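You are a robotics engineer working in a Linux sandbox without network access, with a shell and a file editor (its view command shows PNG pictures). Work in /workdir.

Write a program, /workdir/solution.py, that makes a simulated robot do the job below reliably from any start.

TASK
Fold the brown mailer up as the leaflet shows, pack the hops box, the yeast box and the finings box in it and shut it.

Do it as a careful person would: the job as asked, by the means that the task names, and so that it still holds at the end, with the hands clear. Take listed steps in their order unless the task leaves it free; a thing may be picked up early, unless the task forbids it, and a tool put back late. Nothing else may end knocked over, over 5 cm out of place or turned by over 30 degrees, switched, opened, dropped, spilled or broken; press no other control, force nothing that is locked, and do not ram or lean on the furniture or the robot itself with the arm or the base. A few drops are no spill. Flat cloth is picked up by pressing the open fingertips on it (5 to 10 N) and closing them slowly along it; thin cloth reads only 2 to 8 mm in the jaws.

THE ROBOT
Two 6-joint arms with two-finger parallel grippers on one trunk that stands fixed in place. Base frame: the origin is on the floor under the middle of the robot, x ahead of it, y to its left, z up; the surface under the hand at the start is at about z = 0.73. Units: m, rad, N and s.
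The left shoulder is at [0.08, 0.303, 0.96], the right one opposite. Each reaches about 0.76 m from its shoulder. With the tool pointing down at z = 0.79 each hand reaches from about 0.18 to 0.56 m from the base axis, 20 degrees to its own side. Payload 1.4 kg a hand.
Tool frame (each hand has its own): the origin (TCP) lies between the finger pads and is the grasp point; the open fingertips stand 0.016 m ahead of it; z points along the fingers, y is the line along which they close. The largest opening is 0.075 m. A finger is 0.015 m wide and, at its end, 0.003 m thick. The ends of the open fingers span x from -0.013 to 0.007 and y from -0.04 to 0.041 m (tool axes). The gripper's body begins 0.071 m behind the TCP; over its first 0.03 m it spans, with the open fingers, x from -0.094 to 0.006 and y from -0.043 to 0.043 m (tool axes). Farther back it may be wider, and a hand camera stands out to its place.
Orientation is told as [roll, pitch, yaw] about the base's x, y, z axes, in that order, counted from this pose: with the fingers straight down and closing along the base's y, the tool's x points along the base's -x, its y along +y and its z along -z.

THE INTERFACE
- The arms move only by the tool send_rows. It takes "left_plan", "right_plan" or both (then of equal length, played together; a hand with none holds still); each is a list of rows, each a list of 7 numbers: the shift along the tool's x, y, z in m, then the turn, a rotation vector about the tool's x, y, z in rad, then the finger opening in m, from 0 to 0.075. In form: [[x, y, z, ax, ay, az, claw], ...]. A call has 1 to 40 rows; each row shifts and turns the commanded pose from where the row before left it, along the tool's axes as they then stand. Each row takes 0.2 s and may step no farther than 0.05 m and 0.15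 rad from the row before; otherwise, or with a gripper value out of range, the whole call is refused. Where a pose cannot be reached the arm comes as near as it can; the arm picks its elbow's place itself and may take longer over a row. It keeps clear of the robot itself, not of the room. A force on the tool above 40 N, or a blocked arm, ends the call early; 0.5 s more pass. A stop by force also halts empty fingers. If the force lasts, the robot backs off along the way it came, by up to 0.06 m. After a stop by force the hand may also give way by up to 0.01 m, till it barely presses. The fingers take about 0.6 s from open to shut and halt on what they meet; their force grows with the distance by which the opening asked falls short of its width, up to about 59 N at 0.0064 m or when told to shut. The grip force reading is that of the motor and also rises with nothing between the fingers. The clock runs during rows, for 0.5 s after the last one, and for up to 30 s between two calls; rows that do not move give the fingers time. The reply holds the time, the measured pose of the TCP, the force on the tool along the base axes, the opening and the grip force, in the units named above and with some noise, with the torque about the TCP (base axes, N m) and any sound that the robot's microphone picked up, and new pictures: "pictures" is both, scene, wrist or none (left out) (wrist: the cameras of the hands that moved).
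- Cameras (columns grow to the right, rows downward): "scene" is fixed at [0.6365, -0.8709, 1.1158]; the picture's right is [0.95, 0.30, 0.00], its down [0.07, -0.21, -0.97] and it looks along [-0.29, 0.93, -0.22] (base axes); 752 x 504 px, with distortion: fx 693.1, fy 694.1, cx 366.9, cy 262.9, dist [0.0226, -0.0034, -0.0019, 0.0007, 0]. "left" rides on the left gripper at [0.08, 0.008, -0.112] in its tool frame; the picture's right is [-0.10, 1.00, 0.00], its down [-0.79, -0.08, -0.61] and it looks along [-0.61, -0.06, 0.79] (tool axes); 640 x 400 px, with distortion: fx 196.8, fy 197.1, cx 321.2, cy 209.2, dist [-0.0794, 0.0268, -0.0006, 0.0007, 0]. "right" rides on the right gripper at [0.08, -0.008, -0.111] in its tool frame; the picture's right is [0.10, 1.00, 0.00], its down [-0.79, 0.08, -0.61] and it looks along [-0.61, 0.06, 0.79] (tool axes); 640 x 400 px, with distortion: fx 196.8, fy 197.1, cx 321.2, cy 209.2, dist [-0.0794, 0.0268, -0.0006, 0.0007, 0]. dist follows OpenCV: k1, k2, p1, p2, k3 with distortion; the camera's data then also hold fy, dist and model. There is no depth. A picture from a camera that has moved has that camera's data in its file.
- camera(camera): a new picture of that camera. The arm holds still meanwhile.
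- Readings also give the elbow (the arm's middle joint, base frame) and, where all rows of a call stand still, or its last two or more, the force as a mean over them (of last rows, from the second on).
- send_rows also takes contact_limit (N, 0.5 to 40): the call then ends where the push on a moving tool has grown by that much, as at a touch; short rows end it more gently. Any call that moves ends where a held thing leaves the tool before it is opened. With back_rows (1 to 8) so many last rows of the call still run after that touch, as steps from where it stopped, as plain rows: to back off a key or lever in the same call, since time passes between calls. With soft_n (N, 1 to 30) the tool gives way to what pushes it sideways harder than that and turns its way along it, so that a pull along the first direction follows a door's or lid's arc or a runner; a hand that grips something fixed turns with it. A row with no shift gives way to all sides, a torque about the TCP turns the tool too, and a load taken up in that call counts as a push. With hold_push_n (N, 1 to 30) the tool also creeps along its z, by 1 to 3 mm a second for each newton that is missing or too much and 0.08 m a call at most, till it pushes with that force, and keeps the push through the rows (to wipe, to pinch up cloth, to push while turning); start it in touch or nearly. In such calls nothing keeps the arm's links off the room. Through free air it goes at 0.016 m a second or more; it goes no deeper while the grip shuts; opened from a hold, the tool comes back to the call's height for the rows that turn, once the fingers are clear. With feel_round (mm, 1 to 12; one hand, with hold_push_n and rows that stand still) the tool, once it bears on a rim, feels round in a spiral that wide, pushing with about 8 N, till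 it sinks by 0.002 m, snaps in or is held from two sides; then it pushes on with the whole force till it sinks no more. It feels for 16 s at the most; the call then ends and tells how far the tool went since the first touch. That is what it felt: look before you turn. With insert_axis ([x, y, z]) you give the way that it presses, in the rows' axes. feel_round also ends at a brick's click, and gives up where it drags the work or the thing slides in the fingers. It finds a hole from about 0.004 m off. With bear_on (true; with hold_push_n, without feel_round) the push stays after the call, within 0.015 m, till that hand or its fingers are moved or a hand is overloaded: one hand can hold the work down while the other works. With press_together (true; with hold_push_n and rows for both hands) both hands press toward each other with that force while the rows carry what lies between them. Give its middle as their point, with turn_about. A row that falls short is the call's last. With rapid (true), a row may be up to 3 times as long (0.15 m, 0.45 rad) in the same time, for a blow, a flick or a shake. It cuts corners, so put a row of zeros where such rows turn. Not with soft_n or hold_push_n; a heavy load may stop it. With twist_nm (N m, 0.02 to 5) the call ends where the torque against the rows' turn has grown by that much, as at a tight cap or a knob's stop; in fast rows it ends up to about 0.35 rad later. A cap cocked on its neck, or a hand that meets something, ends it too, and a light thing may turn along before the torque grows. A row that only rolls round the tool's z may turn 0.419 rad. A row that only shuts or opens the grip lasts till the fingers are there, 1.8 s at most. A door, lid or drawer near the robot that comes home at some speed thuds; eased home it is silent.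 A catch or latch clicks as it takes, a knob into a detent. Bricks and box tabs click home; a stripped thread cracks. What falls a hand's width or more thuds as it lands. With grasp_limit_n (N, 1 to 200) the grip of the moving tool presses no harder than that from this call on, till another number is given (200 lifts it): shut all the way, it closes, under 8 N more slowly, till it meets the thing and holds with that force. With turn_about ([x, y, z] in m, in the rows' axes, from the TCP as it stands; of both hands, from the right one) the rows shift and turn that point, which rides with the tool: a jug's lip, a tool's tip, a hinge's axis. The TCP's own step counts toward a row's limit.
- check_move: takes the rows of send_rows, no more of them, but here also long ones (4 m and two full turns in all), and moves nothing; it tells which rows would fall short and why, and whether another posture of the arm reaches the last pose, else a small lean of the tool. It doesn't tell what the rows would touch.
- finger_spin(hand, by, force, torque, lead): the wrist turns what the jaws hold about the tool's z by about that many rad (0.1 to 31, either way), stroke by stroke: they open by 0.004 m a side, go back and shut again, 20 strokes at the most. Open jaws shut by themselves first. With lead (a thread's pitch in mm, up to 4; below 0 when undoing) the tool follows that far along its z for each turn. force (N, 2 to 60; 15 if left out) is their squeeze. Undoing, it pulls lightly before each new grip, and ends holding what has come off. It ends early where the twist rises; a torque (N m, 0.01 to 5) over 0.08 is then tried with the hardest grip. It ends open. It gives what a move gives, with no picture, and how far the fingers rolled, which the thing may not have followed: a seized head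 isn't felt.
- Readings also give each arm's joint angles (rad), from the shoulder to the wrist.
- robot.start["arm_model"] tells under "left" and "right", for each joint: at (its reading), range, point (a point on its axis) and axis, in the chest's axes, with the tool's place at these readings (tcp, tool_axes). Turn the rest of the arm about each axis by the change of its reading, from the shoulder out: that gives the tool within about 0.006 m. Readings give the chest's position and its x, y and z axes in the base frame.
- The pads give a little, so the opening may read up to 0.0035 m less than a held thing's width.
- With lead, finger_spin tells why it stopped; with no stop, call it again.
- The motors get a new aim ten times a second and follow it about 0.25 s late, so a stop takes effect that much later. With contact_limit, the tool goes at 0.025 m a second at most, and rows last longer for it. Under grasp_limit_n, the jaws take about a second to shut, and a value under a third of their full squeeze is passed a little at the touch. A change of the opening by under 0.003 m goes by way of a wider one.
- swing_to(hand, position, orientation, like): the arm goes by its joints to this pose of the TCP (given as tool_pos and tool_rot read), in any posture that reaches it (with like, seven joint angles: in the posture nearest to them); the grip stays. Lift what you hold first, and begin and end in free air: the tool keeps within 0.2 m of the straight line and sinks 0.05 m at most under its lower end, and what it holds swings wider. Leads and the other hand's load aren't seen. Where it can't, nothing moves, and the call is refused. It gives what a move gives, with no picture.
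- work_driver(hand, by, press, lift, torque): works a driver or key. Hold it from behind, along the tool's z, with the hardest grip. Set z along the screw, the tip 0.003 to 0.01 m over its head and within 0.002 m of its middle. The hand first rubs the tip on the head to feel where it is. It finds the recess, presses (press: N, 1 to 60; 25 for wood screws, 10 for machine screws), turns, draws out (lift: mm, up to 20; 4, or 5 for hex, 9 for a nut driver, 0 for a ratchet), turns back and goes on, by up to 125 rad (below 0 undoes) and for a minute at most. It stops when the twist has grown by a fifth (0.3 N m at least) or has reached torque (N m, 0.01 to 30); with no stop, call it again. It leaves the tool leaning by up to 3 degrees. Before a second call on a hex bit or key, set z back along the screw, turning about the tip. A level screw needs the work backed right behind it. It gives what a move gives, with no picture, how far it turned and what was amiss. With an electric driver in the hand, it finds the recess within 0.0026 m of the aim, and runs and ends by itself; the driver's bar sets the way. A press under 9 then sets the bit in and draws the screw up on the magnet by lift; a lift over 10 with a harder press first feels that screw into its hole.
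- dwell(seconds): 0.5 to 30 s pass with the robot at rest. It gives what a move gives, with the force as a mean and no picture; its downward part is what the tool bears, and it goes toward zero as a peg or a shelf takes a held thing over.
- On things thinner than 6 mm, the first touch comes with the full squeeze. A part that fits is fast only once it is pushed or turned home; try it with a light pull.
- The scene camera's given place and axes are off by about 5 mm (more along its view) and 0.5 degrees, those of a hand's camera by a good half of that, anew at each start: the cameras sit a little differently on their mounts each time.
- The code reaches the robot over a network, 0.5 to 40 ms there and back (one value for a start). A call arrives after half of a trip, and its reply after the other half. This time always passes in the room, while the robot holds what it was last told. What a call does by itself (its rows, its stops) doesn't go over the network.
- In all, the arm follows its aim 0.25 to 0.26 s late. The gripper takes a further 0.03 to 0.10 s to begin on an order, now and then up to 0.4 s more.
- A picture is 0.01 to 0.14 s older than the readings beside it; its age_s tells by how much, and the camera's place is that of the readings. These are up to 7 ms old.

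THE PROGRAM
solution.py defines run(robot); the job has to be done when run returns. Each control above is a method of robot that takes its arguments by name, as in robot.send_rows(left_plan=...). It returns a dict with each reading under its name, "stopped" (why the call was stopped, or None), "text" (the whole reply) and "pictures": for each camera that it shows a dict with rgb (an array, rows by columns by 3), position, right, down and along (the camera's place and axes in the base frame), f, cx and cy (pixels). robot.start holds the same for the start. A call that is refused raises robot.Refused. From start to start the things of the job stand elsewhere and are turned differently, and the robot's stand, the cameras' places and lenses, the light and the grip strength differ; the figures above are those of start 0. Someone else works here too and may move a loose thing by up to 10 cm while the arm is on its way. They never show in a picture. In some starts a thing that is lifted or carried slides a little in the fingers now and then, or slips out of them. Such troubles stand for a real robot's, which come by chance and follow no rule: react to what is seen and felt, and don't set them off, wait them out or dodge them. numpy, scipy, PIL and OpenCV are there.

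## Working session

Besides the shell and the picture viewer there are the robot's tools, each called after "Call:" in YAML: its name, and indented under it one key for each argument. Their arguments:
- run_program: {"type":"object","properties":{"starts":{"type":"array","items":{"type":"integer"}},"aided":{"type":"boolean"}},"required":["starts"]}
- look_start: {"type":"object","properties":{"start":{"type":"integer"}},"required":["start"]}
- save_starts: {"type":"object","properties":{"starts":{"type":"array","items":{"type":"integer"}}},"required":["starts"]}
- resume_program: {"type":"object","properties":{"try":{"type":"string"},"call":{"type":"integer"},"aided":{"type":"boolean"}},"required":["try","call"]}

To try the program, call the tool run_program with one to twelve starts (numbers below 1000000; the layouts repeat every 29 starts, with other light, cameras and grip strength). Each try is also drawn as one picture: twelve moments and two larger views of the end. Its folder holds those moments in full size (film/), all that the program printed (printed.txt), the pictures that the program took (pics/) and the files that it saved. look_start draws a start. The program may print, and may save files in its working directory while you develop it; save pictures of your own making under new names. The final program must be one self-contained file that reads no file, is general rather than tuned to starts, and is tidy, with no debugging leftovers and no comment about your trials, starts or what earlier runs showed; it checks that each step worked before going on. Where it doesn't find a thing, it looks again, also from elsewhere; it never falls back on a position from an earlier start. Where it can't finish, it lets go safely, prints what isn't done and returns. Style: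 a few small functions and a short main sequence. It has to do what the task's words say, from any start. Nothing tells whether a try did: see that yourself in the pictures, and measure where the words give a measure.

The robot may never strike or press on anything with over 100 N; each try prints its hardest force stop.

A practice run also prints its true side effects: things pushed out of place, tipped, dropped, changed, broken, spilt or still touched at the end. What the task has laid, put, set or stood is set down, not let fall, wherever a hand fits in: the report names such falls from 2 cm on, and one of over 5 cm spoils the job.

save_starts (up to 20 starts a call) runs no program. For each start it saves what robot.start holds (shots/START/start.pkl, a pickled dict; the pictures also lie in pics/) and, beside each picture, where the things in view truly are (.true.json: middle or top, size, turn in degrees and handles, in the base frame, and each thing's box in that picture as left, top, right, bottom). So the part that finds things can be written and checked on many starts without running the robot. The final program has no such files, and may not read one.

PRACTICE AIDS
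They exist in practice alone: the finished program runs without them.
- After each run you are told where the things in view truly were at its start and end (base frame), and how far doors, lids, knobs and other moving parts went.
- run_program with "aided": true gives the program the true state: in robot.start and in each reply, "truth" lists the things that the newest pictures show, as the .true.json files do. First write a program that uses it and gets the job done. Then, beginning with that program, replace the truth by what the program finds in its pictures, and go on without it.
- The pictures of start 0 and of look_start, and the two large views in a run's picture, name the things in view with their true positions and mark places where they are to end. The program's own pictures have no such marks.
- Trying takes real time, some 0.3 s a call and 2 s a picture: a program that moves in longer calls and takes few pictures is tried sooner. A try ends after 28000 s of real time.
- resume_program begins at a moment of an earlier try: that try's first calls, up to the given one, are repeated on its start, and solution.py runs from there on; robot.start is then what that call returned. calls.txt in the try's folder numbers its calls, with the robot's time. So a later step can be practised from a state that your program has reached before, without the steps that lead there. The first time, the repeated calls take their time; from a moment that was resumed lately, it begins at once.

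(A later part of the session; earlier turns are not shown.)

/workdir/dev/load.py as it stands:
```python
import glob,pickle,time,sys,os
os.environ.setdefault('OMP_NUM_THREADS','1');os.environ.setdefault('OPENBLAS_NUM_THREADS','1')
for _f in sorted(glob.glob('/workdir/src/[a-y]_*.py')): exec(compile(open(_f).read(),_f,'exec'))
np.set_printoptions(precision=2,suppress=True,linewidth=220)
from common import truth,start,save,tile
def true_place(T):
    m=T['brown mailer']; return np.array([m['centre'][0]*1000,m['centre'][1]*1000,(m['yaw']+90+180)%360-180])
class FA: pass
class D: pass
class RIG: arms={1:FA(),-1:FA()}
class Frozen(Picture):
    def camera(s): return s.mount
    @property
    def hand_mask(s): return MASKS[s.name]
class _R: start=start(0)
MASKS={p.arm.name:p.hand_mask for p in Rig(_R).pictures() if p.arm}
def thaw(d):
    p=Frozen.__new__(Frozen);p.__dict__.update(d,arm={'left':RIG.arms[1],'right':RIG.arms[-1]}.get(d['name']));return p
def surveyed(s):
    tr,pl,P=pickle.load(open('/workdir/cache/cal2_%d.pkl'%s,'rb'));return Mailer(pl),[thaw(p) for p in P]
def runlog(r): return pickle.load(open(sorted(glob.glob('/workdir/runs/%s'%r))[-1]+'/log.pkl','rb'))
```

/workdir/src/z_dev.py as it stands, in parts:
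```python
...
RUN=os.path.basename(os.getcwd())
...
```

```bash
cd /workdir && cat src/e_fold.py
```

```text
# ---------------------------------------------------------------- folding

# How far ahead of the robot the mailer lies to be tipped, to be folded and packed, and to be shut.
TIPPING_X, WORK_X, SHUTTING_X = 405, 365, 400
SQUARE = (79, 104)


def drag(rig, mailer, place):
    """Drag the flat blank toward a place, under the fingertips of both hands."""
    def stop(side, spot, at, z=4, push=(0, 0, 0)):
        return np.r_[Mailer(at).stop(side, *spot, z)[:3], -70 * side, 0, -10, 0, push]

    def easiest(side):
        return max(((40, 135), (-30, 135), (95, 120), (190, 115)),
                   key=lambda spot: min(0.3, *(rig.arms[side].room(stop(side, spot, at)) for at in (mailer.place, place))))

    def way(side):
        shift = (stop(side, spots[side], place) - stop(side, spots[side], mailer.place))[:2]
        ahead = shift / (np.linalg.norm(shift) + 3)
        lead = np.r_[ahead * 6, np.zeros(8)] + ground[side]
        return [stop(side, spots[side], at, 4, (*ahead * 4, -7)) + lead for at in np.linspace(mailer.place, beyond, 5)]

    spots, beyond = {side: easiest(side) for side in SIDES}, place + np.clip(0.3 * (place - mailer.place), -25, 25)
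    ground = land(rig, {side: stop(side, spots[side], mailer.place) for side in SIDES})
    rig.move({side: way(side) for side in SIDES}, speed=70)  #D dragged
    rig.move({side: [at_height(arm.standing(0), z) for z in (6, 30)] for side, arm in rig.arms.items()})


def slide(rig, mailer, place):
    """Drag the flat blank till it is seen to lie at a place."""
    for leeway in np.linspace(1, 2, 7):
        if (np.abs(mailer.place - place) < leeway * np.array([12, 16, 4.5])).all():
            return
        attempt(rig, mailer, {}, drag, place)
    raise Trouble("the blank does not slide into reach")


def at_lid(mailer, side, wall, lid, along, v, lean, pitch, opening, under=0, push=(0, 0, 0)):
    """A stop for jaws that come at the lid from its side, for these slopes of back wall and lid.

    Lean and pitch count as if the lid lay flat; the lower pad is so far under its outer face."""
    u = 61.4 + 69 * cos(wall) + along * cos(lid) + (under + 1.5) * sin(lid)
    z = 1.5 + 69 * sin(wall) + along * sin(lid) - (under + 1.5) * cos(lid)
    angles = Rotation.from_euler("YXY", (-lid, lean, pitch), degrees=True).as_euler("ZXY", degrees=True)
    return mailer.stop(side, u, v, z, *angles, opening, 1, push)


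def lift_wing(rig, mailer, side):
    hold = mailer.stop(-side, 200, 115, 4, -20, -8, -32, push=(0, 0, -17))
    lift_edge(rig, side, across(mailer, side, 200, 87, pitch=-32), 61, hold)


def raise_lid(rig, mailer, side):
    """Lift a wing's edge, slide a finger under it, raise the lid by it and take the wing in the jaws."""
    def under_wing(turn, v=96, under=-3):
        lean, pitch = blend(turn, {10: (-62, -15), 55: (-75, wing_pitch(mailer, side))})
        return at_lid(mailer, side, turn, turn, 76, v, lean, pitch, 50, under)

    slope = mailer.folds["back"] + mailer.folds["lid"] / 2 if mailer.folds["back"] > 8 else 0
    if not slope and mailer.folds["wing", side] < 18:
        achieve(rig, mailer, "the lid does not lift", {("wing", side): (9, 40)}, lift_wing, side, tries=4)
    under = min(slope - np.clip(61 * sin(mailer.folds["wing", side]) - 4, 6.5, 10), 22)
    hold_down(rig, -side, on_base(mailer, -side, -8), 70)
    travel(rig, {side: under_wing(slope, 160, under - 2)}, 70)
    rig.move({side: [under_wing(slope, v, under) for v in (154, 98)]}, speed=50)  #D under
    rig.move({side: [under_wing(turn) for turn in np.linspace(slope + 5, 58, 8)]
              + [holding_wing(mailer, side, 53, 60, 15)] * 5})  #D pinched
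    check_grip(rig, side)


def wing_pitch(mailer, side):
    """The pitch of a hand on the wing at which its wrist can roll far enough to fold the back wall over."""
    return 25 + 0.16 * np.clip(side * mailer.place[1], 0, 100)


def holding_wing(mailer, side, wall, lid, wing, force=0):
    push = (-force * sin(wall), 0, force * cos(wall))
    return opened(at_lid(mailer, side, wall, lid, 76, 96, wing - 90, wing_pitch(mailer, side), 3, -9 * sin(wing), push), 0)


def on_base(mailer, side, u):
    return mailer.stop(side, u, 65, 4.5, -90, 0, -30, 66, push=(0, 0, -11))


def on_side_flap(mailer, side):
    return mailer.stop(side, 10, 195, 5, -80, 0, -35, 66, push=(0, 0, -12))


def stand_back_wall(rig, mailer, side):
    """By the wing, fold the back wall far over, from where it springs back nearly upright."""
    raise_lid(rig, mailer, side)
    hold_down(rig, -side, on_side_flap(mailer, -side), 25)
    rig.move({side: [holding_wing(mailer, side, *step) for step in
                     ((70, 70, 12, 2), (90, 90, 5, 2), (108, 108, -5, 3), (122, 114, -15, 4), (138, 106, -15, 6))]}, speed=60)  #D over
    rig.wait(10)
    mailer.folds["wing", side] = 0
    rig.move({side: [holding_wing(mailer, side, wall, wall, -5) for wall in (120, 100, 82)]})
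    rig.move({side: [opened(rig.arms[side].stop, 75)] * 3 + [at_lid(mailer, side, 82, 82, 110, 175, -85, 20, 75, 36)]})


def raise_front_wall(rig, mailer, side):
    """Tip the blank back by its lid, take the front wall between open jaws and bend it up with them."""
    def tipping(slope, off=0):
        return on_lid(mailer, -side, slope, slope + mailer.folds["lid"], 60, 55, off)

    def flap(*where):
        return across(mailer, side, -61.4, 50, -90, -1, -28)(*where)

    def holding(turn):
        return flap(50 * cos(turn), 2 + 50 * sin(turn), turn - 90)

    move_by_lid(rig, mailer, -side, TIPPING_X)
    look(rig, mailer)
    wall = mailer.folds["back"]
    travel(rig, {-side: tipping(wall, 25), side: flap(79, 18, -28, 75)})
    rig.move({-side: [tipping(slope) for slope in np.linspace(wall, 45, 4)]}, speed=60)  #D tipped
    rig.move({side: [flap(68, 17, -32, 75), flap(42, 19, -38, 75)]
              + [flap(*blend(opening, {0: (27, 36), 40: (41, 21), 75: (42, 19)}), -38, opening)
                 for opening in (66, 57, 48, 40, 32, 24, 16, 8, 0, 0, 0)]}, speed=100)  #D pinched
    check_grip(rig, side, 1, 20)
    rig.move({-side: [tipping(60), tipping(wall, 25), rest_stop(rig, -side)], side: [holding(55)] * 3}, speed=100)
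    mailer.place = np.array([WORK_X, rig.lane, 0.0])
    rig.move({side: [holding(turn) for turn in (80, 95, 108)]}, speed=60)  #D bent
    rig.wait(4)
    rig.move({side: [holding(80), holding(60)] + [flap(35, 42, -30, 20)] * 2 + [flap(45, 85, -20, 20)]}, speed=100)


def push_front_wall(rig, mailer, side, peak, force=0):
    """Push the front wall over from outside to this slope, and bear on it there for a while with this force."""
    def behind(turn, force=0):
        return flap(56 * cos(turn) + 5 * sin(turn), 1.5 + 56 * sin(turn) - 4 * cos(turn), -10, 0,
                    force * sin(turn + 20), -force * cos(turn + 20))

    flap = across(mailer, side, -61.4, 22, -90, -1, -20)
    slope = mailer.folds["front"]
    travel(rig, {side: flap(69 * cos(slope) + 20, 54 * sin(slope) - 8, -4)}, 90)
    rig.move({side: [behind(turn, 2 * (turn > 100)) for turn in np.linspace(slope - 10, peak, 9)]}, speed=60)
    if force:
        bear_on(rig, side, behind(peak, force)[7:])
        rig.wait(10)
    rig.move({side: [behind(turn) for turn in np.linspace(peak - 5, 72, 4)] + [at_height(behind(72), 100)]}, speed=100)  #D stood


def stand_front_wall(rig, mailer, side):
    """Fold the front wall far over, from where it springs back upright; harder if it has been folded before."""
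    hold_by_lid(rig, mailer, -side)
    look(rig, mailer, sides=[side])
    push_front_wall(rig, mailer, side, 142, 24 if 70 < mailer.folds["front"] < 83 else 21)
    release_lid(rig, mailer, -side)


def astride(mailer, side):
    """A stop that presses the card down on both sides of where a side's ears stand."""
    return mailer.stop(side, 0, 99, 4.5, 0, 1, -18, 66, push=(0, 0, -11))


def fold_back_ear(rig, mailer, side):
    """Sweep a back ear round to its wall, from where it springs back square."""
    def beside_ear(turn, radius=46):
        out, inward = radius * cos(turn) + 4.5 * sin(turn), radius * sin(turn) - 4.5 * cos(turn)
        u, z = 61.4 + 20 * cos(wall) - inward * sin(wall), 1.5 + 20 * sin(wall) + inward * cos(wall)
        return mailer.stop(side, u, 95 + out, max(z, 16), *blend(turn, {0: (5, -55, -10), 140: (30, -30, -22)}))

    wall = mailer.folds["back"]
    travel(rig, {side: beside_ear(-15, 90)}, 90)
    rig.move({side: [beside_ear(turn) for turn in np.linspace(-25, 156, 13)]}, speed=100)  #D ear
    rig.wait(7)
    rig.move({side: [beside_ear(turn) for turn in (140, 120, 100, 80)] + [beside_ear(65, 70), at_height(beside_ear(70, 85), 90)]})


def fold_front_ear(rig, mailer, side):
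    """Take a front ear in the jaws, turn it round to its wall and back till it stands square."""
    def on_ear(turn, opening=0, height=46):
        yaw = 90 - max(turn, 25)
        out, inward = 36 * cos(turn), 36 * sin(turn)
        u, z = inward * sin(wall) - height * cos(wall) - 61.4, 1.5 + inward * cos(wall) + height * sin(wall)
        angles = Rotation.from_euler("YZY", (wall - 90, yaw, -12), degrees=True).as_euler("ZXY", degrees=True)
        return mailer.stop(side, u, 95 + out, z, *angles, opening)

    wall, start = min(mailer.folds["front"], 84), mailer.folds["front ear", side]
    pinch = max(start + 25, 28)
    travel(rig, {side: on_ear(start + 5, 60, 85)}, 100)
    rig.move({side: [on_ear(start + 5, 60), on_ear(start + 10, 30)]
              + [on_ear(pinch, opening) for opening in (16, 8, 8, 0, 0)]
              + [on_ear(turn) for turn in np.linspace(pinch + 15, 160, 9)]}, speed=100)  #D ear
    rig.wait(7)
    rig.move({side: [on_ear(turn) for turn in np.linspace(145, 88, 5)] + [on_ear(88, 40)] * 3 + [on_ear(88, 40, 90)]})


def fold_ears(rig, mailer, side):
    hold_down(rig, -side, astride(mailer, -side))
    for name, fold in (("back ear", fold_back_ear), ("front ear", fold_front_ear)):
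        if not SQUARE[0] <= mailer.folds[name, side] <= SQUARE[1]:
            fold(rig, mailer, side)


def on_lid(mailer, side, wall, lid, along, v, off=0):
    """A stop for fingertips on the lid's inner face, or so far off it, for these slopes of back wall and lid."""
    u, z = 57 + 69 * cos(wall) + along * cos(lid) - off * sin(lid), 3 + 69 * sin(wall) + along * sin(lid) + off * cos(lid)
    return mailer.stop(side, u, v, z, -45, 0, -40)


def under_flap(mailer, side, turn, radius=127):
    """A stop for a finger that bears a side flap at this slope."""
    lean, below, opening = blend(turn, {15: (-52, 20, 0), 35: (-44, 14, 0), 60: (-35, 6, 50), 85: (-22, 3, 70)})
    return mailer.stop(side, -3, 98.3 + radius * cos(turn) + below * sin(turn), 1.5 + radius * sin(turn) - below * cos(turn),
                       0, lean, -25, opening, -1, (0, -0.6 * sin(turn), 0.6 * cos(turn)))


def lift_side(rig, mailer, side):
    """Tilt the mailer by the lid to get a finger under a side flap, and bend the flap up off the table."""
    hold = rig.arms[-side].stop
    tilt = at_lid(mailer, -side, 88, 80, 95, 83, -90, 16, 0, -1.5) - holding_lid(mailer, -side, 89, 82)
    travel(rig, {side: mailer.stop(side, -3, 262, 20, 0, -52, -25)}, 100)
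    rig.move({-side: [at_height(hold, hold[2]) + tilt]}, speed=60)
    rig.move({side: [under_flap(mailer, side, 16)]}, speed=80)
    rig.move({side: [under_flap(mailer, side, turn) for turn in (26, 32)], -side: [at_height(hold, hold[2]), hold]}, speed=60)
    rig.move({side: [under_flap(mailer, side, turn) for turn in (45, 58, 72, 58, 45, 30)] + [under_flap(mailer, side, 22, 175)]}, speed=120)


def is_straight(mailer, side):
    """Whether a side flap has not yet been bent over."""
    return mailer.folds["top", side] + mailer.folds["inner", side] < 60


def roll_side(rig, mailer, side):
    """Raise a straight side flap and roll it over the ears, with one finger behind it and one on its end."""
    def on_inner_wall(turn):
        lean, opening, radius = blend(turn, {110: (-20, 70, 52), 150: (-16, 70, 46), 180: (-20, 58, 37),
                                             200: (-14, 51, 42), 225: (-7, 43, 48), 250: (0, 30, 55)})
        return mailer.stop(side, -3, 91.3 + radius * cos(turn) + 2 * sin(turn), 70.5 + radius * sin(turn) - 3 * cos(turn),
                           0, lean, -28, opening, -1, (0, -1.5 * max(sin(turn), 0), 2 * cos(turn)))

    travel(rig, {side: under_flap(mailer, side, 20, 175)}, 100)
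    rig.move({side: [under_flap(mailer, side, turn) for turn in np.linspace(20, 95, 9)]
              + [on_inner_wall(turn) for turn in (110, 130, 150, 170)]}, speed=90)  #D raised
    rig.move({side: [on_inner_wall(turn) for turn in np.linspace(185, 248, 8)]}, speed=50)  #D rolled


def roll_side_again(rig, mailer, side):
    """Take a side flap that has sprung open between the jaws, and bring it over the ears."""
    def on_outer_wall(turn, radius=56, lean=-55, opening=75):
        return mailer.stop(side, -3, 98.3 + radius * cos(turn) + 1.5 * sin(turn), 1.5 + radius * sin(turn) - 1.5 * cos(turn),
                           0, lean, -28, opening, 1)

    slope = max(mailer.folds["outer", side] - 17, 7)
    steps = ((56, -52, 50), (55, -50, 29), (49, -33, 28), (39, -12, 28), (20, 0, 30))
    travel(rig, {side: on_outer_wall(0.8 * slope, 100)}, 150)
    rig.move({side: [on_outer_wall(turn) for turn in np.linspace(slope, 90, 6)]}, speed=90)  #D raised
    rig.move({side: [on_outer_wall(90, *step) for step in steps]}, speed=30)  #D rolled


def astride_wall(mailer, side, z, opening=0, inward=0):
    return mailer.stop(side, -3, 95 - inward, z, 0, 0, -28, opening)


def lock_wall(rig, mailer, side):
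    """Squeeze a rolled wall till its tabs are over their slots, and stroke them home."""
    steps = [(25, 24, 7), (27, 18, 4), (29, 12, 1)] + [(31, 0, 0)] * 4
    rig.move({side: [astride_wall(mailer, side, *step) for step in steps]}, speed=10, grasp_limit_n=40)  #D squeezed
    check_grip(rig, side, 6, 13)
    rig.move({side: [astride_wall(mailer, side, 30, 10.5)] * 2})
    rig.move({side: [astride_wall(mailer, side, 16)]}, speed=6, grasp_limit_n=14)  #D stroked
    rig.move({side: [astride_wall(mailer, side, z, 30) for z in (20, 20, 20, 90)]}, grasp_limit_n=200)  #D released


def fold_side(rig, mailer, side):
    """Fold a side wall while the other hand holds the lid and keeps the back wall upright."""
    hold_by_lid(rig, mailer, -side)
    look(rig, mailer, sides=[side])
    if mailer.folds["outer", side] < 14 and is_straight(mailer, side):
        lift_side(rig, mailer, side)
        look(rig, mailer, {("outer", side): (14, 40)}, [side])
    if mailer.folds["outer", side] < 80:
        if mailer.folds["front"] < 85:
            push_front_wall(rig, mailer, side, 93)
        back = mailer.folds["back"]
        lack = holding_lid(mailer, -side, np.clip(160 - 0.8 * back, 90, 96), 90) - holding_lid(mailer, -side, back, 90)
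        rig.move({-side: [rig.arms[-side].stop + lack]}, speed=30)  #D upright
        (roll_side if is_straight(mailer, side) else roll_side_again)(rig, mailer, side)
    else:
        travel(rig, {side: astride_wall(mailer, side, 25, 30)}, 100)
    lock_wall(rig, mailer, side)
    release_lid(rig, mailer, -side)


def build_side(rig, mailer, side):
    """Fold a side wall till it is seen to stand and its tabs are heard to click."""
    wall, clicks = {("outer", side): (82, 98), ("top", side): (30, 150), ("inner", side): (30, 150)}, rig.clicks
    for _ in range(4):
        attempt(rig, mailer, wall, fold_side, side)
        if abs(mailer.folds["outer", side] - 90) < 10 and rig.clicks > clicks:
            mailer.folds |= dict.fromkeys([*wall, ("back ear", side), ("front ear", side)], 90)
            return
    raise Trouble("a side wall does not lock")


def holding_lid(mailer, side, wall, lid, push=(0, 0, 0)):
    return at_lid(mailer, side, wall, lid, 90, 58, -90, 25, 0, -1.5, push)


def around_lid(mailer, side, wall, lid, v, opening):
    """A stop for jaws that have the lid's plane midway between them."""
    place = at_lid(mailer, side, wall, lid, 90, v, -90, 25, 0, -1.5)[:3]
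    angles = at_lid(mailer, side, wall, 84 - opening / 10, 90, v, opening / 7 - 90, 25, 0)[3:6]
    return np.r_[place, angles, opening, 0, 0, 0]


def hold_by_lid(rig, mailer, side, x=WORK_X):
    """Take the lid in the jaws, stand the back wall upright, and by it bring the mailer to its place and press it down."""
    slopes = {0: (90, 84), 75: (mailer.folds["back"], mailer.folds["back"] + mailer.folds["lid"])}
    travel(rig, {side: around_lid(mailer, side, *slopes[75], 170, 75)})
    rig.move({side: [around_lid(mailer, side, *blend(opening, slopes), 58, opening)
                     for opening in (*np.linspace(75, 0, 8), 0, 0)]}, speed=120)
    check_grip(rig, side)
    mailer.place = np.array([x, rig.lane, 0.0])
    lid = 90 + np.clip(mailer.folds["lid"], -8, 0)
    rig.move({side: [holding_lid(mailer, side, 90, lid), holding_lid(mailer, side, 89, lid - 1, (0, 0, -9))]}, speed=60)  #D lid held
    mailer.folds["back"] = 89


def release_lid(rig, mailer, side):
    rig.move({side: [holding_lid(mailer, side, 86, 84)] + [around_lid(mailer, side, 84, 82, 58, 75)] * 2
              + [around_lid(mailer, side, 78, 74, v, 75) for v in (70, 170)]})


def move_by_lid(rig, mailer, side, x):
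    hold_by_lid(rig, mailer, side, x)
    release_lid(rig, mailer, side)


def fold_up(rig, mailer):
    """Stand the back and front walls up, turn their ears in and roll the side walls over them."""
    nearer = LEFT if rig.lane > 20 else RIGHT
    achieve(rig, mailer, "the back wall does not stand", {"back": (62, 90), "lid": (-30, 10)}, stand_back_wall, LEFT)
    achieve(rig, mailer, "the front wall does not lift", {"front": (28, 80)}, raise_front_wall, nearer)
    upright = {"front": (83, 97)} | {("front ear", side): (-40, 10) for side in SIDES}
    achieve(rig, mailer, "the front wall does not stand", upright, stand_front_wall, nearer)
    for side in (RIGHT, LEFT):
        ears = {(name, side): SQUARE for name in ("back ear", "front ear")}
        achieve(rig, mailer, "the ears do not stay in", ears, fold_ears, side)
    for side in SIDES:
        build_side(rig, mailer, side)
```

```bash
cd /workdir && cat nt; ls runs/076_start51 runs/076_start51/pics | head -80; sed -n '/^12[2-9] /p;/^13[0-2] /p' runs/076_start51/notes.txt | cut -c1-400
```

```text
#!/bin/bash
cat /workdir/runs/$1/notes.txt | sed 's/ [rl] e\[[^]]*\] w2 F[0-9]* g[0-9]*//; s/; the commanded pose is now the measured one//; s/(the readings are from after the stop)//; s/  */ /g' | cut -c1-${W:-150}
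runs/076_start51:
calls.txt
film
film.png
log.pkl
notes.txt
pics
printed.txt
solution.py
state_109.pkl
state_113.pkl
state_119.pkl
state_132.pkl
state_136.pkl
state_146.pkl
state_150.pkl
state_160.pkl
state_164.pkl
state_174.pkl
state_33.pkl
state_38.pkl
state_44.pkl
state_58.pkl
state_63.pkl
state_71.pkl
state_75.pkl
state_85.pkl
state_97.pkl

runs/076_start51/pics:
000_left.json
000_left.png
000_right.json
000_right.png
000_scene.json
000_scene.png
003_left.json
003_left.png
003_right.json
003_right.png
004_left.json
004_left.png
004_right.json
004_right.png
006_left.json
006_left.png
006_right.json
006_right.png
007_left.json
007_left.png
007_right.json
007_right.png
009_left.json
009_left.png
009_right.json
009_right.png
010_left.json
010_left.png
010_right.json
010_right.png
012_left.json
012_left.png
012_right.json
012_right.png
014_left.json
014_left.png
014_right.json
014_right.png
015_left.json
015_left.png
015_right.json
015_right.png
017_left.json
017_left.png
017_right.json
017_right.png
018_left.json
018_left.png
018_right.json
018_right.png
122   stood l e[ 2 -2 -1] w0 F4 g41 r e[ 0 -2 -4] w2 F7 g53 m [1 2 0] FR=89 BA=92 LI=-10 lo=28
123   upright r e[-1 -2 -4] w2 F5 g53 m [1 2 0] FR=89 BA=92 LI=-10 lo=28
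125   raised l e[-1  0 -1] w62 F5 g0 r e[ 0 -2 -4] w2 F5 g53 m [1 2 0] FR=89 BA=92 LI=-9 lt=66 li=19
126   rolled l e[2 2 0] w31 F5 g6 r e[ 1 -2 -4] w2 F6 g53 m [1 1 0] FR=89 BA=91 LI=-9 lt=73
127   squeezed l e[-4  1 -4] w8 F7 g38 r e[-3 -3 -5] w2 F6 g53 m [-7  0  0] tilt 2 FR=89 BA=91 LI=-8 lt=68 li=112
129   stroked l e[-3  2  3] w9 F25 g18 r e[-3 -3 -5] w2 F6 g53 m [-6  0  0] FR=89 BA=89 LI=-9 lt=69 li=111
130   released l e[ 4 -5 -1] w30 F2 g0 r e[-2 -3 -5] w2 F7 g53 m [-10   0   0] FR=89 BA=86 LI=-6 lo=58 lt=40 li=66
132 look t457 0.77 [357   6  -1] err [ 1 -1  0] BA 75 LI -4 FR 88 lo 50 lt -1(-40) li 104(+39)
```

```bash
cd /workdir && for s in 29 49 50 52 53; do echo == $s; W=170 ./nt 076_start$s | grep -E "upright|raised|rolled|squeezed|stroked|released" | head -12; done
```

```text
== 29
161 upright m [-2 2 0] FR=89 BA=92 LI=-10 lo=26
163 raised l e[-3 1 -1] w62 F5 g0 m [-2 2 0] FR=89 BA=92 LI=-10 lt=69 li=18
164 rolled l e[-1 2 0] w31 F6 g2 m [-2 2 0] FR=89 BA=91 LI=-9 lt=99 li=59
165 squeezed l e[-8 4 -4] w8 F9 g36 m [-8 3 1] tilt 1 FR=89 BA=91 LI=-9 lt=68 li=112
167 stroked l e[-4 4 0] w9 F20 g13 m [-7 4 0] FR=89 BA=91 LI=-10 lt=80 li=101
168 released l e[ 7 -3 1] w30 F2 g0 m [-7 4 0] FR=89 BA=91 LI=-10 lt=80 li=100
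181 upright m [-2 1 0] FR=89 BA=91 LI=-11 lt=80 li=100
183 raised r e[-3 0 1] w62 F5 g0 m [-2 1 0] FR=89 BA=91 LI=-11 rt=72 ri=13
184 rolled r e[2 1 1] w31 F5 g1 m [-1 2 0] FR=89 BA=91 LI=-11 lt=80 rt=99 ri=58
185 squeezed r e[-3 0 -3] w8 F8 g38 m [-7 1 -1] tilt 1 FR=89 BA=91 LI=-10 rt=69 ri=111
187 stroked r e[-1 -3 6] w9 F21 g15 m [-6 0 0] FR=89 BA=91 LI=-11 rt=80 ri=101
188 released r e[6 6 1] w30 F3 g0 m [-6 1 0] BA=91 LI=-11 lt=80 rt=80 ri=100
== 49
151 upright m [-1 -2 0] FR=89 BA=92 LI=-12 lo=27
153 raised l e[-2 -2 0] w62 F5 g0 m [-1 -2 0] FR=89 BA=92 LI=-12 lt=67 li=19
154 rolled l e[1 1 1] w29 F2 g2 m [-1 -2 0] FR=89 BA=91 LI=-11 lt=99 li=61
155 squeezed l e[-6 1 -2] w8 F7 g37 m [-8 2 1] tilt 2 FR=89 BA=91 LI=-10 lt=68 li=112
157 stroked l e[-3 4 6] w9 F30 g24 m [-6 2 0] FR=89 BA=90 LI=-10 lt=80 li=100
158 released l e[ 6 -5 -1] w30 F2 g0 m [-7 2 0] FR=89 BA=90 LI=-11 lt=80 li=99
172 upright m [-2 -1 1] BA=90 LI=-9 lt=80 li=99
174 raised r e[-1 0 0] w62 F4 g0 m [-2 -1 1] FR=89 BA=90 LI=-9 rt=72 ri=13
175 rolled r e[ 2 -3 2] w31 F6 g1 m [-2 0 1] FR=89 BA=90 LI=-9 rt=99 ri=57
176 squeezed r e[-4 -2 -2] w8 F9 g37 m [-9 0 0] tilt 2 FR=89 BA=90 LI=-8 rt=68 ri=112
178 stroked r e[-2 -4 5] w9 F22 g16 m [-8 0 1] FR=89 BA=90 LI=-10 rt=80 ri=100
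179 released r e[4 5 2] w30 F3 g0 m [-8 0 1] BA=90 LI=-10 lt=80 rt=80 ri=100
== 50
135 upright m [1 3 1] FR=87 BA=91 LI=-9 lo=28
137 raised l e[-2 1 1] w62 F4 g0 m [1 3 1] FR=87 BA=92 LI=-9 lt=66 li=19
138 rolled l e[1 2 2] w31 F5 g0 m [1 2 1] FR=87 BA=91 LI=-9 lt=98 li=60
139 squeezed l e[-4 2 -1] w9 F6 g37 m [-5 2 1] tilt 2 FR=87 BA=91 LI=-8 lt=72 li=108
141 stroked l e[-1 3 7] w9 F29 g24 m [-5 2 0] FR=87 BA=89 LI=-8 lt=80 li=100
142 released l e[ 5 -4 3] w30 F2 g0 m [-5 2 0] FR=87 BA=89 LI=-8 lt=80 li=99
155 upright m [1 4 1] BA=89 LI=-7 lt=80 li=99
157 raised r e[-5 2 1] w62 F5 g0 m [1 5 1] FR=87 LI=-7 lt=80 rt=69 ri=13
158 rolled r e[-1 3 3] w31 F6 g1 m [1 5 1] FR=87 BA=89 LI=-7 lt=80 rt=99 ri=57
159 squeezed r e[-5 1 -1] w9 F9 g40 m [-4 4 1] tilt 1 FR=87 BA=89 LI=-7 rt=68 ri=112
161 stroked r e[-3 0 7] w10 F26 g22 m [-4 3 1] FR=87 BA=89 LI=-8 rt=80 ri=100
162 released r e[3 4 3] w31 F2 g0 m [-4 3 1] FR=87 LI=-8 lt=80 rt=80 ri=99
== 52
158 upright m [1 1 0] FR=90 BA=92 LI=-11 lo=27
160 raised l e[ 0 -1 1] w62 F5 g0 m [0 1 0] FR=89 BA=92 LI=-10 lt=66 li=19 lw=-3
161 rolled l e[1 0 2] w31 F6 g1 m [0 1 0] FR=89 BA=91 LI=-10 lt=99 li=58 lw=-3
162 squeezed l e[-4 2 -3] w9 F8 g36 m [-5 1 0] tilt 1 FR=89 BA=91 LI=-10 lt=69 li=111 lw=-3
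164 stroked l e[-1 2 4] w9 F19 g13 m [-5 1 0] FR=89 BA=91 LI=-11 lt=80 li=101 lw=-3
165 released l e[ 6 -3 0] w30 F3 g0 m [-5 1 0] FR=89 BA=91 LI=-11 lt=80 li=100 lw=-3
178 upright m [ 0 -1 -1] BA=91 LI=-10 lt=80 li=100
180 raised r e[-5 -2 -2] w62 F5 g0 m [-1 -1 -1] FR=89 BA=91 LI=-10 rt=76 ri=12
181 rolled r e[ 0 -1 0] w29 F7 g2 m [1 0 0] FR=89 BA=91 LI=-10 lt=80 rt=99 ri=60
182 squeezed r e[-6 -2 -4] w9 F7 g38 m [-8 -1 -1] tilt 1 FR=89 BA=91 LI=-10 lt=80 rt=69 ri=111
184 stroked r e[-3 -3 3] w9 F22 g17 m [-7 -1 0] FR=89 BA=91 LI=-12 lt=80 rt=80 ri=100
185 released r e[2 3 0] w30 F3 g0 m [-7 -1 0] FR=89 LI=-12 lt=80 rt=80 ri=100
== 53
130 upright m [-1 2 0] FR=89 BA=92 LI=-11 lo=27
132 raised l e[-2 1 -1] w62 F5 g0 m [-1 1 0] FR=89 BA=92 LI=-11 lt=67 li=18
133 rolled l e[1 2 1] w31 F7 g1 m [-1 1 0] FR=89 BA=91 LI=-10 lt=99 li=58
134 squeezed l e[-5 2 -3] w9 F9 g38 m [-9 1 0] tilt 2 FR=89 BA=91 LI=-10 lt=68 li=112
136 stroked l e[-2 4 3] w9 F21 g14 m [-8 1 -1] FR=88 BA=90 LI=-11 lt=80 li=100
137 released l e[ 6 -3 1] w30 F2 g0 m [-8 1 -1] FR=88 BA=90 LI=-11 lt=80 li=100
150 upright m [-1 1 1] BA=90 LI=-9 lt=80 li=100
152 raised r e[-2 0 0] w63 F6 g0 m [-1 2 0] FR=88 BA=90 LI=-9 rt=71 ri=13
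153 rolled r e[1 0 1] w31 F5 g1 m [-1 2 1] FR=88 BA=90 LI=-9 lt=80 rt=99 ri=58
154 squeezed r e[-3 -1 -3] w9 F10 g38 m [-6 1 0] tilt 1 FR=88 BA=90 LI=-9 rt=69 ri=111
156 stroked r e[-1 -3 4] w9 F24 g16 m [-5 0 1] FR=88 BA=90 LI=-10 rt=80 ri=100
157 released r e[5 2 0] w30 F3 g0 m [-5 0 1] FR=88 LI=-10 lt=80 rt=80 ri=99
```

```bash
cd /workdir && cat src/z_dev.py; cat dev/lg.py; cat dev/pics.py; cat runs/076_start51/calls.txt | sed -n '120,135p' | cut -c1-200
```

```text
# ---- dev
LOCAL=False
import os,pickle,time,traceback,sys,linecache,itertools
np.set_printoptions(precision=1,suppress=True,linewidth=220)
START=int(os.getcwd().split('start')[-1].split('/')[0]) if 'start' in os.getcwd() else -1
RUN=os.path.basename(os.getcwd())
TN={'front wall':'front','back wall':'back','lid':'lid','tuck flap':'tuck'}
for _s in SIDES:
    for _a,_b in (('front ear','front ear'),('back ear','back ear'),('outer wall','outer'),('wall top','top'),('inner wall','inner'),('lid wing','wing')): TN[SIDE_NAME[_s]+' '+_a]=(_b,_s)
def short(k): return k[:2].upper() if isinstance(k,str) else SIDE_NAME[k[1]][0]+''.join(w[0] for w in k[0].split())
class D:
    log=[];folds=dict.fromkeys(PANELS,0.0);place=np.zeros(3);tilt=0;z=0;n=0;things={};seen=set();G=np.eye(4);m=None;rig=None;probe='scene';boxes={}
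def gauged(t,off=0):
    F=D.G@on_table(t['centre'][0]*1000,t['centre'][1]*1000,t['yaw']+off);return np.r_[F[:2,3],np.degrees(np.arctan2(F[1,0],F[0,0]))]
def note(*a):
    a=[x.round().astype(int) if isinstance(x,np.ndarray) else x for x in a]
    print(D.n,*a,**({} if LOCAL else dict(file=open('notes.txt','a'))))
_take=Rig.take
def take(self,reply):
    _take(self,reply);D.n+=1;D.rig=self;D.seen=set()
    if 'truth' in reply and (reply['pictures'] or LOCAL):
        for t in reply['truth']:
            n=t['name'].replace('brown mailer ','');D.things[n]=t;D.seen.add(TN.get(n,n))
            if n in TN: D.folds[TN[n]]=t['now']
            if n=='brown mailer': D.place=gauged(t,90);D.tilt=t['tilt'];D.z=t['centre'][2]*1000-731
    extra=[l for l in reply['text'].split('\n') if l and not l.startswith(('t:','left_','right_','chest','left joints','right joints','stops so far'))]
    if extra: note('  #',' / '.join(extra).replace('approached as far as the arm can: ','')[:200])
    D.log.append(dict(n=D.n,t=reply['t'],folds=dict(D.folds),place=D.place,tilt=D.tilt,z=D.z,seen=D.seen,pictures=self.pictures(),tips={s:a.tip for s,a in self.arms.items()},stops={s:a.stop for s,a in self.arms.items()},opening={s:a.opening for s,a in self.arms.items()},force={s:reply[a.name+'_ft_force'] for s,a in self.arms.items()},things=dict(D.things)))
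Rig.take=take
_move=Rig.move
def move(self,ways,**kw):
    f=sys._getframe(1);line=linecache.getline(f.f_code.co_filename,next(itertools.islice(f.f_code.co_positions(),f.f_lasti//2,None))[1]);tag=line.partition('#D ')[2].strip()
    if tag and D.probe and 'pictures' not in kw: kw['pictures']=D.probe
    _move(self,ways,**kw)
    if tag: show(self,D.m,tag,*[s for s in SIDES if s in ways or self.arms[s].stop[7:].any()])
Rig.move=move
def show(rig,m,tag,*sides):
    M=np.linalg.inv(on_table(*m.place));out=[]
    for s in sides:
        a=rig.arms[s];out.append('%s e%s w%.0f F%.0f g%.0f'%(a.name[0],(M[:3,:3]@(a.tip[:3,3]-a.stop[:3])).round(0).astype(int),a.opening,np.linalg.norm(rig.reply[a.name+'_ft_force']),rig.reply[a.name+'_finger_force']))
    if 'brown mailer' in D.seen: out+=['m',np.r_[carry(M,[*D.place[:2],0])[:2],D.place[2]-m.place[2]]]+(['tilt',D.tilt] if D.tilt else [])
    note(' ',tag,*out,' '.join('%s=%.0f'%(short(k),v) for k,v in D.folds.items() if k in D.seen and abs(v)>2.5 and not (k[0] in ('front ear','back ear','outer','top','inner') and abs(v-90)<5)))
def report(m,share,ranges):
    D.m=m;D.log[-1]['m']=(m.place,dict(m.folds))
    note('look t%d %.2f'%(D.rig.reply['t'],share),m.place,*(['err',m.place-D.place] if 'brown mailer' in D.seen else []),' '.join('%s %.0f%s'%(short(k),m.folds[k],'(%+.0f)'%(m.folds[k]-D.folds[k]) if k in D.seen and abs(m.folds[k]-D.folds[k])>2.5 else '') for k in ranges))
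    if not LOCAL: pickle.dump(({s:a.__dict__ for s,a in D.rig.arms.items()},D.rig.lane,D.G,D.folds,m.__dict__,D.things),open('state_%d.pkl'%D.n,'wb'))
def report_box(name,seen,ref):
    t=D.things.get(name+' box');e=None
    if seen is not None and name+' box' in D.seen: e=seen-gauged(t);e[2]=(e[2]+90)%180-90
    note(name,seen,'err',e,ref[:7])
def restore(robot,run,n):
    import glob
    rig=Rig(robot);m=D.m=Mailer((0,0,0));A,rig.lane,D.G,D.folds,m.__dict__,D.things=pickle.load(open(glob.glob('/workdir/runs/%03d_start%d/state_%d.pkl'%(run,START,n))[0],'rb'))
    for s in SIDES: rig.arms[s].__dict__.update(A[s])
    D.n=n-1;rig.take(robot.start);return rig,m
_survey=survey
def survey(rig,m):
    P,w=_survey(rig,m);D.m=m
    if 'brown mailer' in D.things: D.G=np.eye(4);D.G=on_table(*m.place)@np.linalg.inv(on_table(*gauged(D.things['brown mailer'],90)));D.place=m.place.copy()
    if D.n<30: pickle.dump(({s:a.trim for s,a in rig.arms.items()},m.place,[freeze(p) for p in P]),open('/workdir/cache/cal2_%d.pkl'%START,'wb'))
    for e in D.log: e['pictures']=[]
    return P,w
def freeze(p): return dict(rgb=p.rgb,lens=p.lens,distortion=p.distortion,mount=p.camera(),name=p.arm.name if p.arm else 'scene')
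job=run
def run(robot):
    try: trial(robot)
    except Exception: traceback.print_exc(limit=-2)
    pickle.dump([{**e,'pictures':[freeze(p) for p in e['pictures']]} for e in D.log],open('log.pkl','wb'))
def restore_cal(robot):
    rig=Rig(robot);tr,pl,P=pickle.load(open('/workdir/cache/cal2_%d.pkl'%START,'rb'));m=D.m=Mailer(pl)
    class Frozen(Picture):
        def camera(s): return s.mount
    Q=[]
    for d in P:
        p=Frozen.__new__(Frozen);p.__dict__.update(d,arm=rig.arms[1 if d['name']=='left' else -1]);Q.append(p)
    for s in SIDES: rig.arms[s].trim=tr[s];rig.arms[s].restart(75)
    return rig,m,Q,map_table(rig,m,Q)
"""python lg.py RUN a b side : tips and stops in the mailer's axes"""
from load import *
L=runlog(sys.argv[1]);a,b,s=map(int,sys.argv[2:5]);np.set_printoptions(precision=0)
for e in L:
    if a<=e['n']<=b:
        M=np.linalg.inv(on_table(*e['place']));T=M@e['tips'][s]
        print(e['n'],'t%.1f'%e['t'],'tip',T[:3,3],Rotation.from_matrix(T[:3,:3]@FINGERS_DOWN).as_euler('ZXY',degrees=True),'w%.0f'%e['opening'][s],'stop',carry(M,e['stops'][s][:3]),e['stops'][s][3:],'F',np.array(e['force'][s]))
"""python pics.py RUN "[calls]" cam cols [crop x0,y0,x1,y1] [scale]"""
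import sys,glob,pickle,cv2,numpy as np
from common import save,tile
r=sorted(glob.glob('/workdir/runs/%s*'%sys.argv[1]))[-1];L=pickle.load(open(r+'/log.pkl','rb'));calls=eval(sys.argv[2]);ims=[]
for e in L:
    for p in e['pictures']:
        if (calls is None or e['n'] in calls) and p['name'] in sys.argv[3]:
            im=p['rgb'].copy()
            if len(sys.argv)>5 and p['name']=='scene': x0,y0,x1,y1=eval(sys.argv[5]);im=im[y0:y1,x0:x1]
            sc=float(sys.argv[6]) if len(sys.argv)>6 else 1
            im=cv2.resize(im,None,fx=sc,fy=sc,interpolation=cv2.INTER_AREA if sc<1 else cv2.INTER_CUBIC)
            if ims: im=cv2.resize(im,ims[0].shape[1::-1])
            cv2.putText(im,'%d %s'%(e['n'],p['name'][0]),(4,16),0,.6,(255,255,0),2);ims.append(im)
save('a.png',tile(ims,int(sys.argv[4])))
120 424.4 s send_rows
121 426.8 s send_rows
122 428.7 s send_rows
123 429.4 s send_rows
124 435.2 s send_rows
125 440.5 s send_rows
126 443.5 s send_rows
127 446.4 s send_rows
128 447.4 s send_rows
129 450.3 s send_rows
130 451.9 s send_rows
131 454.8 s send_rows
132 457.8 s send_rows
133 465.9 s send_rows
134 469.2 s send_rows
135 470.5 s send_rows
```

View /workdir/runs/076_start51/film.png

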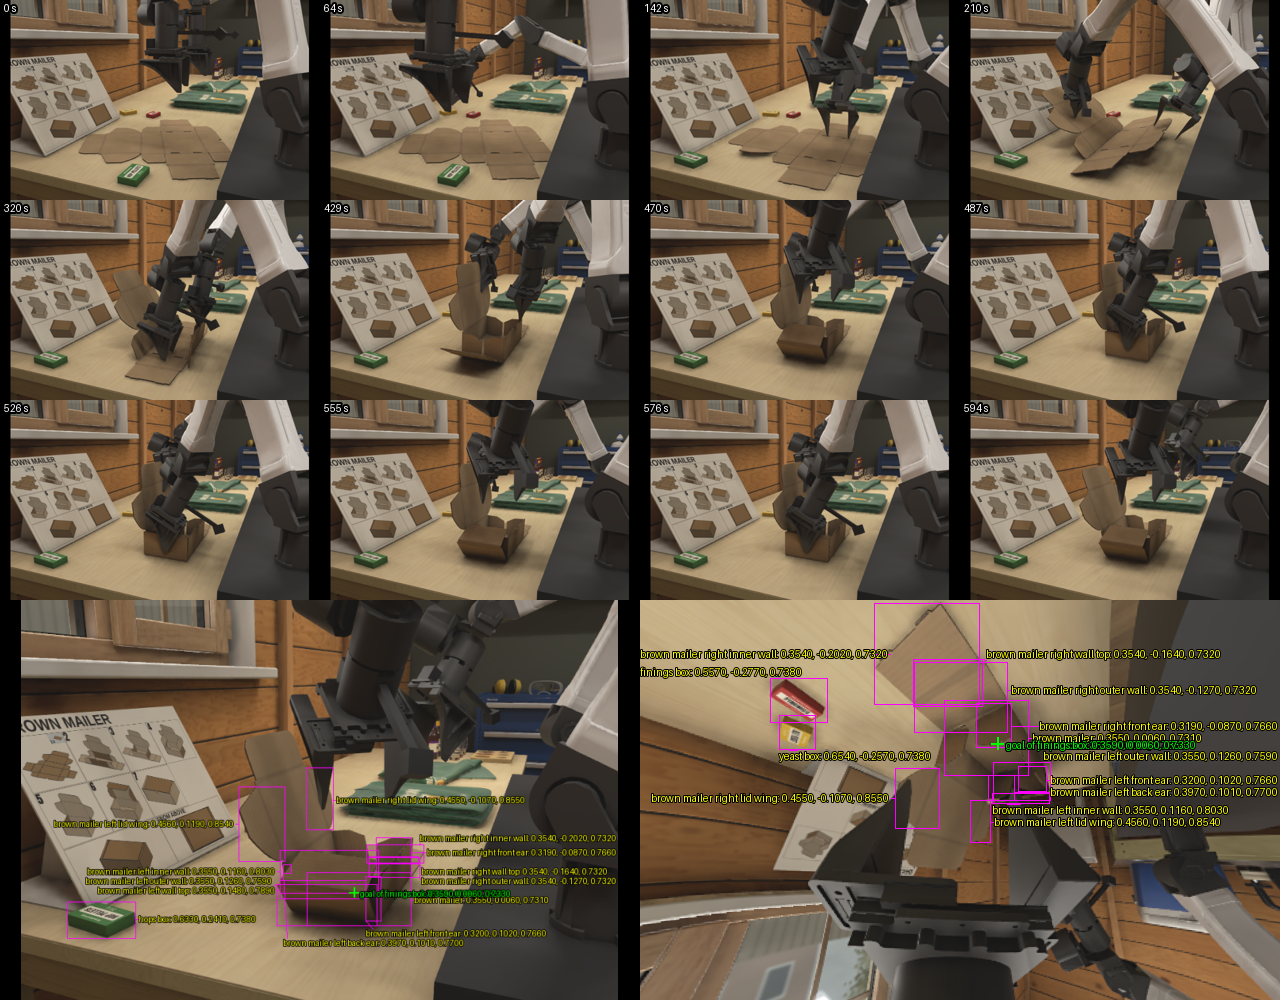

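```bash
cd /workdir/dev && cat > fo.py <<'E'
"""python fo.py RUN a b side: all fold angles of a side"""
from load import *
L=runlog(sys.argv[1]);a,b,s=map(int,sys.argv[2:5])
for e in L:
    if a<=e['n']<=b and e['seen']:
        f=e['folds'];print(e['n'],'pl',np.round(e['place'],1),'z%.1f'%e['z'],'tilt',e['tilt'],' '.join('%s=%.1f%s'%(k if isinstance(k,str) else k[0],f[k],'' if k in e['seen'] else '?') for k in f if (isinstance(k,str) and k!='tuck') or k[1]==s and k[0]!='wing'))
E
python fo.py 076_start51 109 146 1; echo; python fo.py 076_start53 128 138 1; python lg.py 076_start51 124 130 1;  python lg.py 076_start53 131 137 1; python pics.py 076_start51 "[122,125,126,127,129,130]" scene 3 "(280,180,620,480)" 1.5
```

```text
109 pl [363.1 -11.2   1.7] z0.0 tilt 0 base=0.0? front=83.2? back=67.2? lid=-9.3? front ear=92.3 back ear=90.2 outer=0.1 top=0.3 inner=-0.0
112 pl [358.2   4.8  -0.3] z1.0 tilt 0 base=0.0? front=82.4 back=87.9 lid=-6.7 front ear=92.2 back ear=90.2? outer=0.1? top=0.3? inner=-0.0?
113 pl [358.2   4.8  -0.3] z1.0 tilt 0 base=0.0? front=82.4 back=87.8 lid=-6.8 front ear=92.2 back ear=90.2? outer=0.1? top=0.3? inner=-0.0?
119 pl [367.2   7.8  -0.3] z1.0 tilt 0 base=0.0? front=82.4? back=92.2 lid=-10.1 front ear=92.2? back ear=90.2? outer=0.1? top=1.3 inner=1.3
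122 pl [367.2   7.8  -0.3] z0.0 tilt 0 base=0.0? front=88.9 back=92.2 lid=-10.1 front ear=92.2 back ear=90.0 outer=27.9 top=1.3? inner=1.3?
123 pl [367.2   7.8  -0.3] z1.0 tilt 0 base=0.0? front=88.9 back=92.2 lid=-10.1 front ear=92.2 back ear=90.0 outer=27.9 top=1.3? inner=1.3?
125 pl [367.2   7.8  -0.3] z0.0 tilt 0 base=0.0? front=88.9 back=91.5 lid=-9.3 front ear=92.2 back ear=90.1 outer=90.3 top=66.4 inner=19.4
126 pl [367.2   6.8  -0.3] z0.0 tilt 0 base=0.0? front=88.9 back=91.2 lid=-9.1 front ear=90.3 back ear=90.1 outer=88.4 top=73.1 inner=86.7
127 pl [359.2   5.8  -0.3] z3.0 tilt 2 base=0.0? front=88.9 back=91.0 lid=-8.1 front ear=89.7 back ear=89.7 outer=90.1 top=67.5 inner=112.5
129 pl [360.2   5.8  -0.3] z0.0 tilt 0 base=0.0? front=88.9 back=89.4 lid=-8.6 front ear=89.9 back ear=89.9 outer=90.3 top=68.7 inner=111.3
130 pl [356.2   5.8  -0.3] z1.0 tilt 0 base=0.0? front=88.8 back=86.1 lid=-5.5 front ear=89.4 back ear=89.5 outer=58.2 top=39.8 inner=66.3
132 pl [356.2   6.8  -0.3] z0.0 tilt 0 base=0.0? front=88.8? back=86.1? lid=-5.5? front ear=89.4 back ear=89.5 outer=51.2 top=39.3 inner=64.9
135 pl [362.2   2.8  -0.3] z1.0 tilt 0 base=0.0? front=88.6 back=89.1 lid=-5.8 front ear=89.4? back ear=89.5? outer=51.2? top=38.9 inner=64.4
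136 pl [362.2   2.8  -0.3] z1.0 tilt 0 base=0.0? front=88.6 back=89.1 lid=-5.8 front ear=89.4? back ear=89.5? outer=51.2? top=38.9 inner=64.4
137 pl [362.2   2.8  -0.3] z2.0 tilt 1 base=0.0? front=88.6 back=91.5 lid=-7.7 front ear=89.4? back ear=89.5? outer=51.2? top=38.9 inner=64.4
139 pl [362.2   1.8  -0.3] z2.0 tilt 1 base=0.0? front=88.6 back=91.6 lid=-7.7 front ear=90.1 back ear=90.0 outer=90.3 top=38.6 inner=64.4
140 pl [361.2  -1.2  -0.3] z0.0 tilt 0 base=0.0? front=88.6 back=90.5 lid=-6.7 front ear=89.9 back ear=89.5 outer=88.7 top=60.0 inner=100.5
141 pl [357.2  -0.2  -0.3] z2.0 tilt 1 base=0.0? front=88.5 back=90.7 lid=-6.6 front ear=89.8 back ear=89.8 outer=90.2 top=64.2 inner=115.6
143 pl [358.2  -0.2  -0.3] z0.0 tilt 0 base=0.0? front=88.4 back=90.4 lid=-6.9 front ear=90.0 back ear=90.0 outer=90.3 top=65.2 inner=114.6
144 pl [355.2  -0.2  -0.3] z1.0 tilt 0 base=0.0? front=88.4 back=88.5 lid=-5.2 front ear=89.7 back ear=89.5 outer=52.1 top=39.2 inner=68.5
146 pl [356.2   0.8  -0.3] z0.0 tilt 0 base=0.0? front=88.4? back=88.5? lid=-5.2? front ear=89.7 back ear=89.5 outer=51.2 top=39.1 inner=68.3

129 pl [367.1  10.2  -0.2] z1.0 tilt 0 base=0.0? front=88.9 back=91.5 lid=-11.0 front ear=93.6 back ear=89.7 outer=26.7 top=1.2? inner=1.3?
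130 pl [367.1  10.2  -0.2] z1.0 tilt 0 base=0.0? front=88.9 back=91.5 lid=-11.0 front ear=93.6 back ear=89.7 outer=26.7 top=1.2? inner=1.3?
132 pl [367.1   9.2  -0.2] z0.0 tilt 0 base=0.0? front=88.9 back=91.5 lid=-11.0 front ear=93.6 back ear=89.9 outer=90.2 top=67.3 inner=18.5
133 pl [367.1   9.2  -0.2] z0.0 tilt 0 base=0.0? front=88.9 back=91.1 lid=-10.5 front ear=93.0 back ear=90.1 outer=90.3 top=98.9 inner=57.5
134 pl [359.1   9.2  -0.2] z3.0 tilt 2 base=0.0? front=88.9 back=90.9 lid=-10.1 front ear=89.6 back ear=89.6 outer=90.0 top=68.5 inner=111.5
136 pl [360.1   9.2  -1.2] z0.0 tilt 0 base=0.0? front=88.4 back=90.1 lid=-11.1 front ear=90.0 back ear=90.0 outer=90.3 top=79.8 inner=100.5
137 pl [360.1   9.2  -1.2] z1.0 tilt 0 base=0.0? front=88.4 back=90.1 lid=-11.2 front ear=89.6 back ear=89.6 outer=89.7 top=79.6 inner=99.7
124 t435.2 tip [ -6. 267.  45.] [  1. -50. -23.] w0 stop [ -3. 267.  44.] [ -1. -50. -25.   0.  -0.  -0.   1.] F [1. 0. 2.]
125 t440.5 tip [-4. 79. 69.] [ -0. -18. -28.] w62 stop [-3. 80. 70.] [ -1. -19. -28.  62.  -0.  -0.  -2.] F [-0.  0.  5.]
126 t443.5 tip [-1. 85. 21.] [ -0.   0. -28.] w31 stop [-3. 84. 21.] [ -1.  -1. -28.  31.   0.   0.  -1.] F [-2.  2.  3.]
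127 t446.4 tip [ 1. 96. 27.] [ -0.   0. -27.] w8 stop [ 5. 95. 31.] [ -1.   0. -28.   0.   0.   0.   0.] F [-0. -0. -7.]
128 t447.4 tip [ 1. 96. 27.] [ -1.  -0. -27.] w11 stop [ 5. 95. 30.] [ -1.   0. -28.  10.   0.   0.   0.] F [ 2. -3.  0.]
129 t450.3 tip [ 1. 97. 19.] [ -0.   1. -27.] w9 stop [ 4. 95. 16.] [ -1.   0. -28.   0.   0.   0.   0.] F [-9.  3. 23.]
130 t451.9 tip [12. 90. 89.] [ -1.  -1. -29.] w30 stop [ 8. 95. 90.] [ -1.   0. -28.  30.   0.   0.   0.] F [ 0.  0. -2.]
131 t438.5 tip [ -6. 267.  45.] [  1. -50. -23.] w0 stop [ -1. 267.  44.] [ -1. -50. -25.   0.  -0.  -0.   1.] F [1. 0. 3.]
132 t443.9 tip [-4. 81. 70.] [ -0. -18. -28.] w62 stop [-2. 80. 70.] [ -1. -19. -28.  62.  -0.  -0.  -2.] F [-0.  0.  5.]
133 t446.2 tip [-0. 85. 22.] [ -0.  -1. -29.] w31 stop [-2. 83. 21.] [ -1.  -1. -28.  31.   0.   0.  -1.] F [-4.  3.  5.]
134 t449.1 tip [ 1. 96. 28.] [ -0.   0. -27.] w9 stop [ 6. 94. 31.] [ -1.   0. -28.   0.   0.   0.   0.] F [ 4. -5. -7.]
135 t450.6 tip [ 2. 96. 28.] [ -1.   0. -27.] w12 stop [ 6. 94. 30.] [ -1.   0. -28.  10.   0.   0.   0.] F [ 1. -2. -0.]
136 t453.5 tip [ 1. 97. 19.] [  0.   1. -28.] w9 stop [ 4. 94. 16.] [ -1.   0. -28.   0.   0.   0.   0.] F [-6.  2. 20.]
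137 t455.0 tip [ 9. 91. 91.] [  0.  -1. -29.] w30 stop [ 4. 94. 90.] [ -1.   0. -28.  30.   0.   0.   0.] F [ 1.  0. -2.]
```

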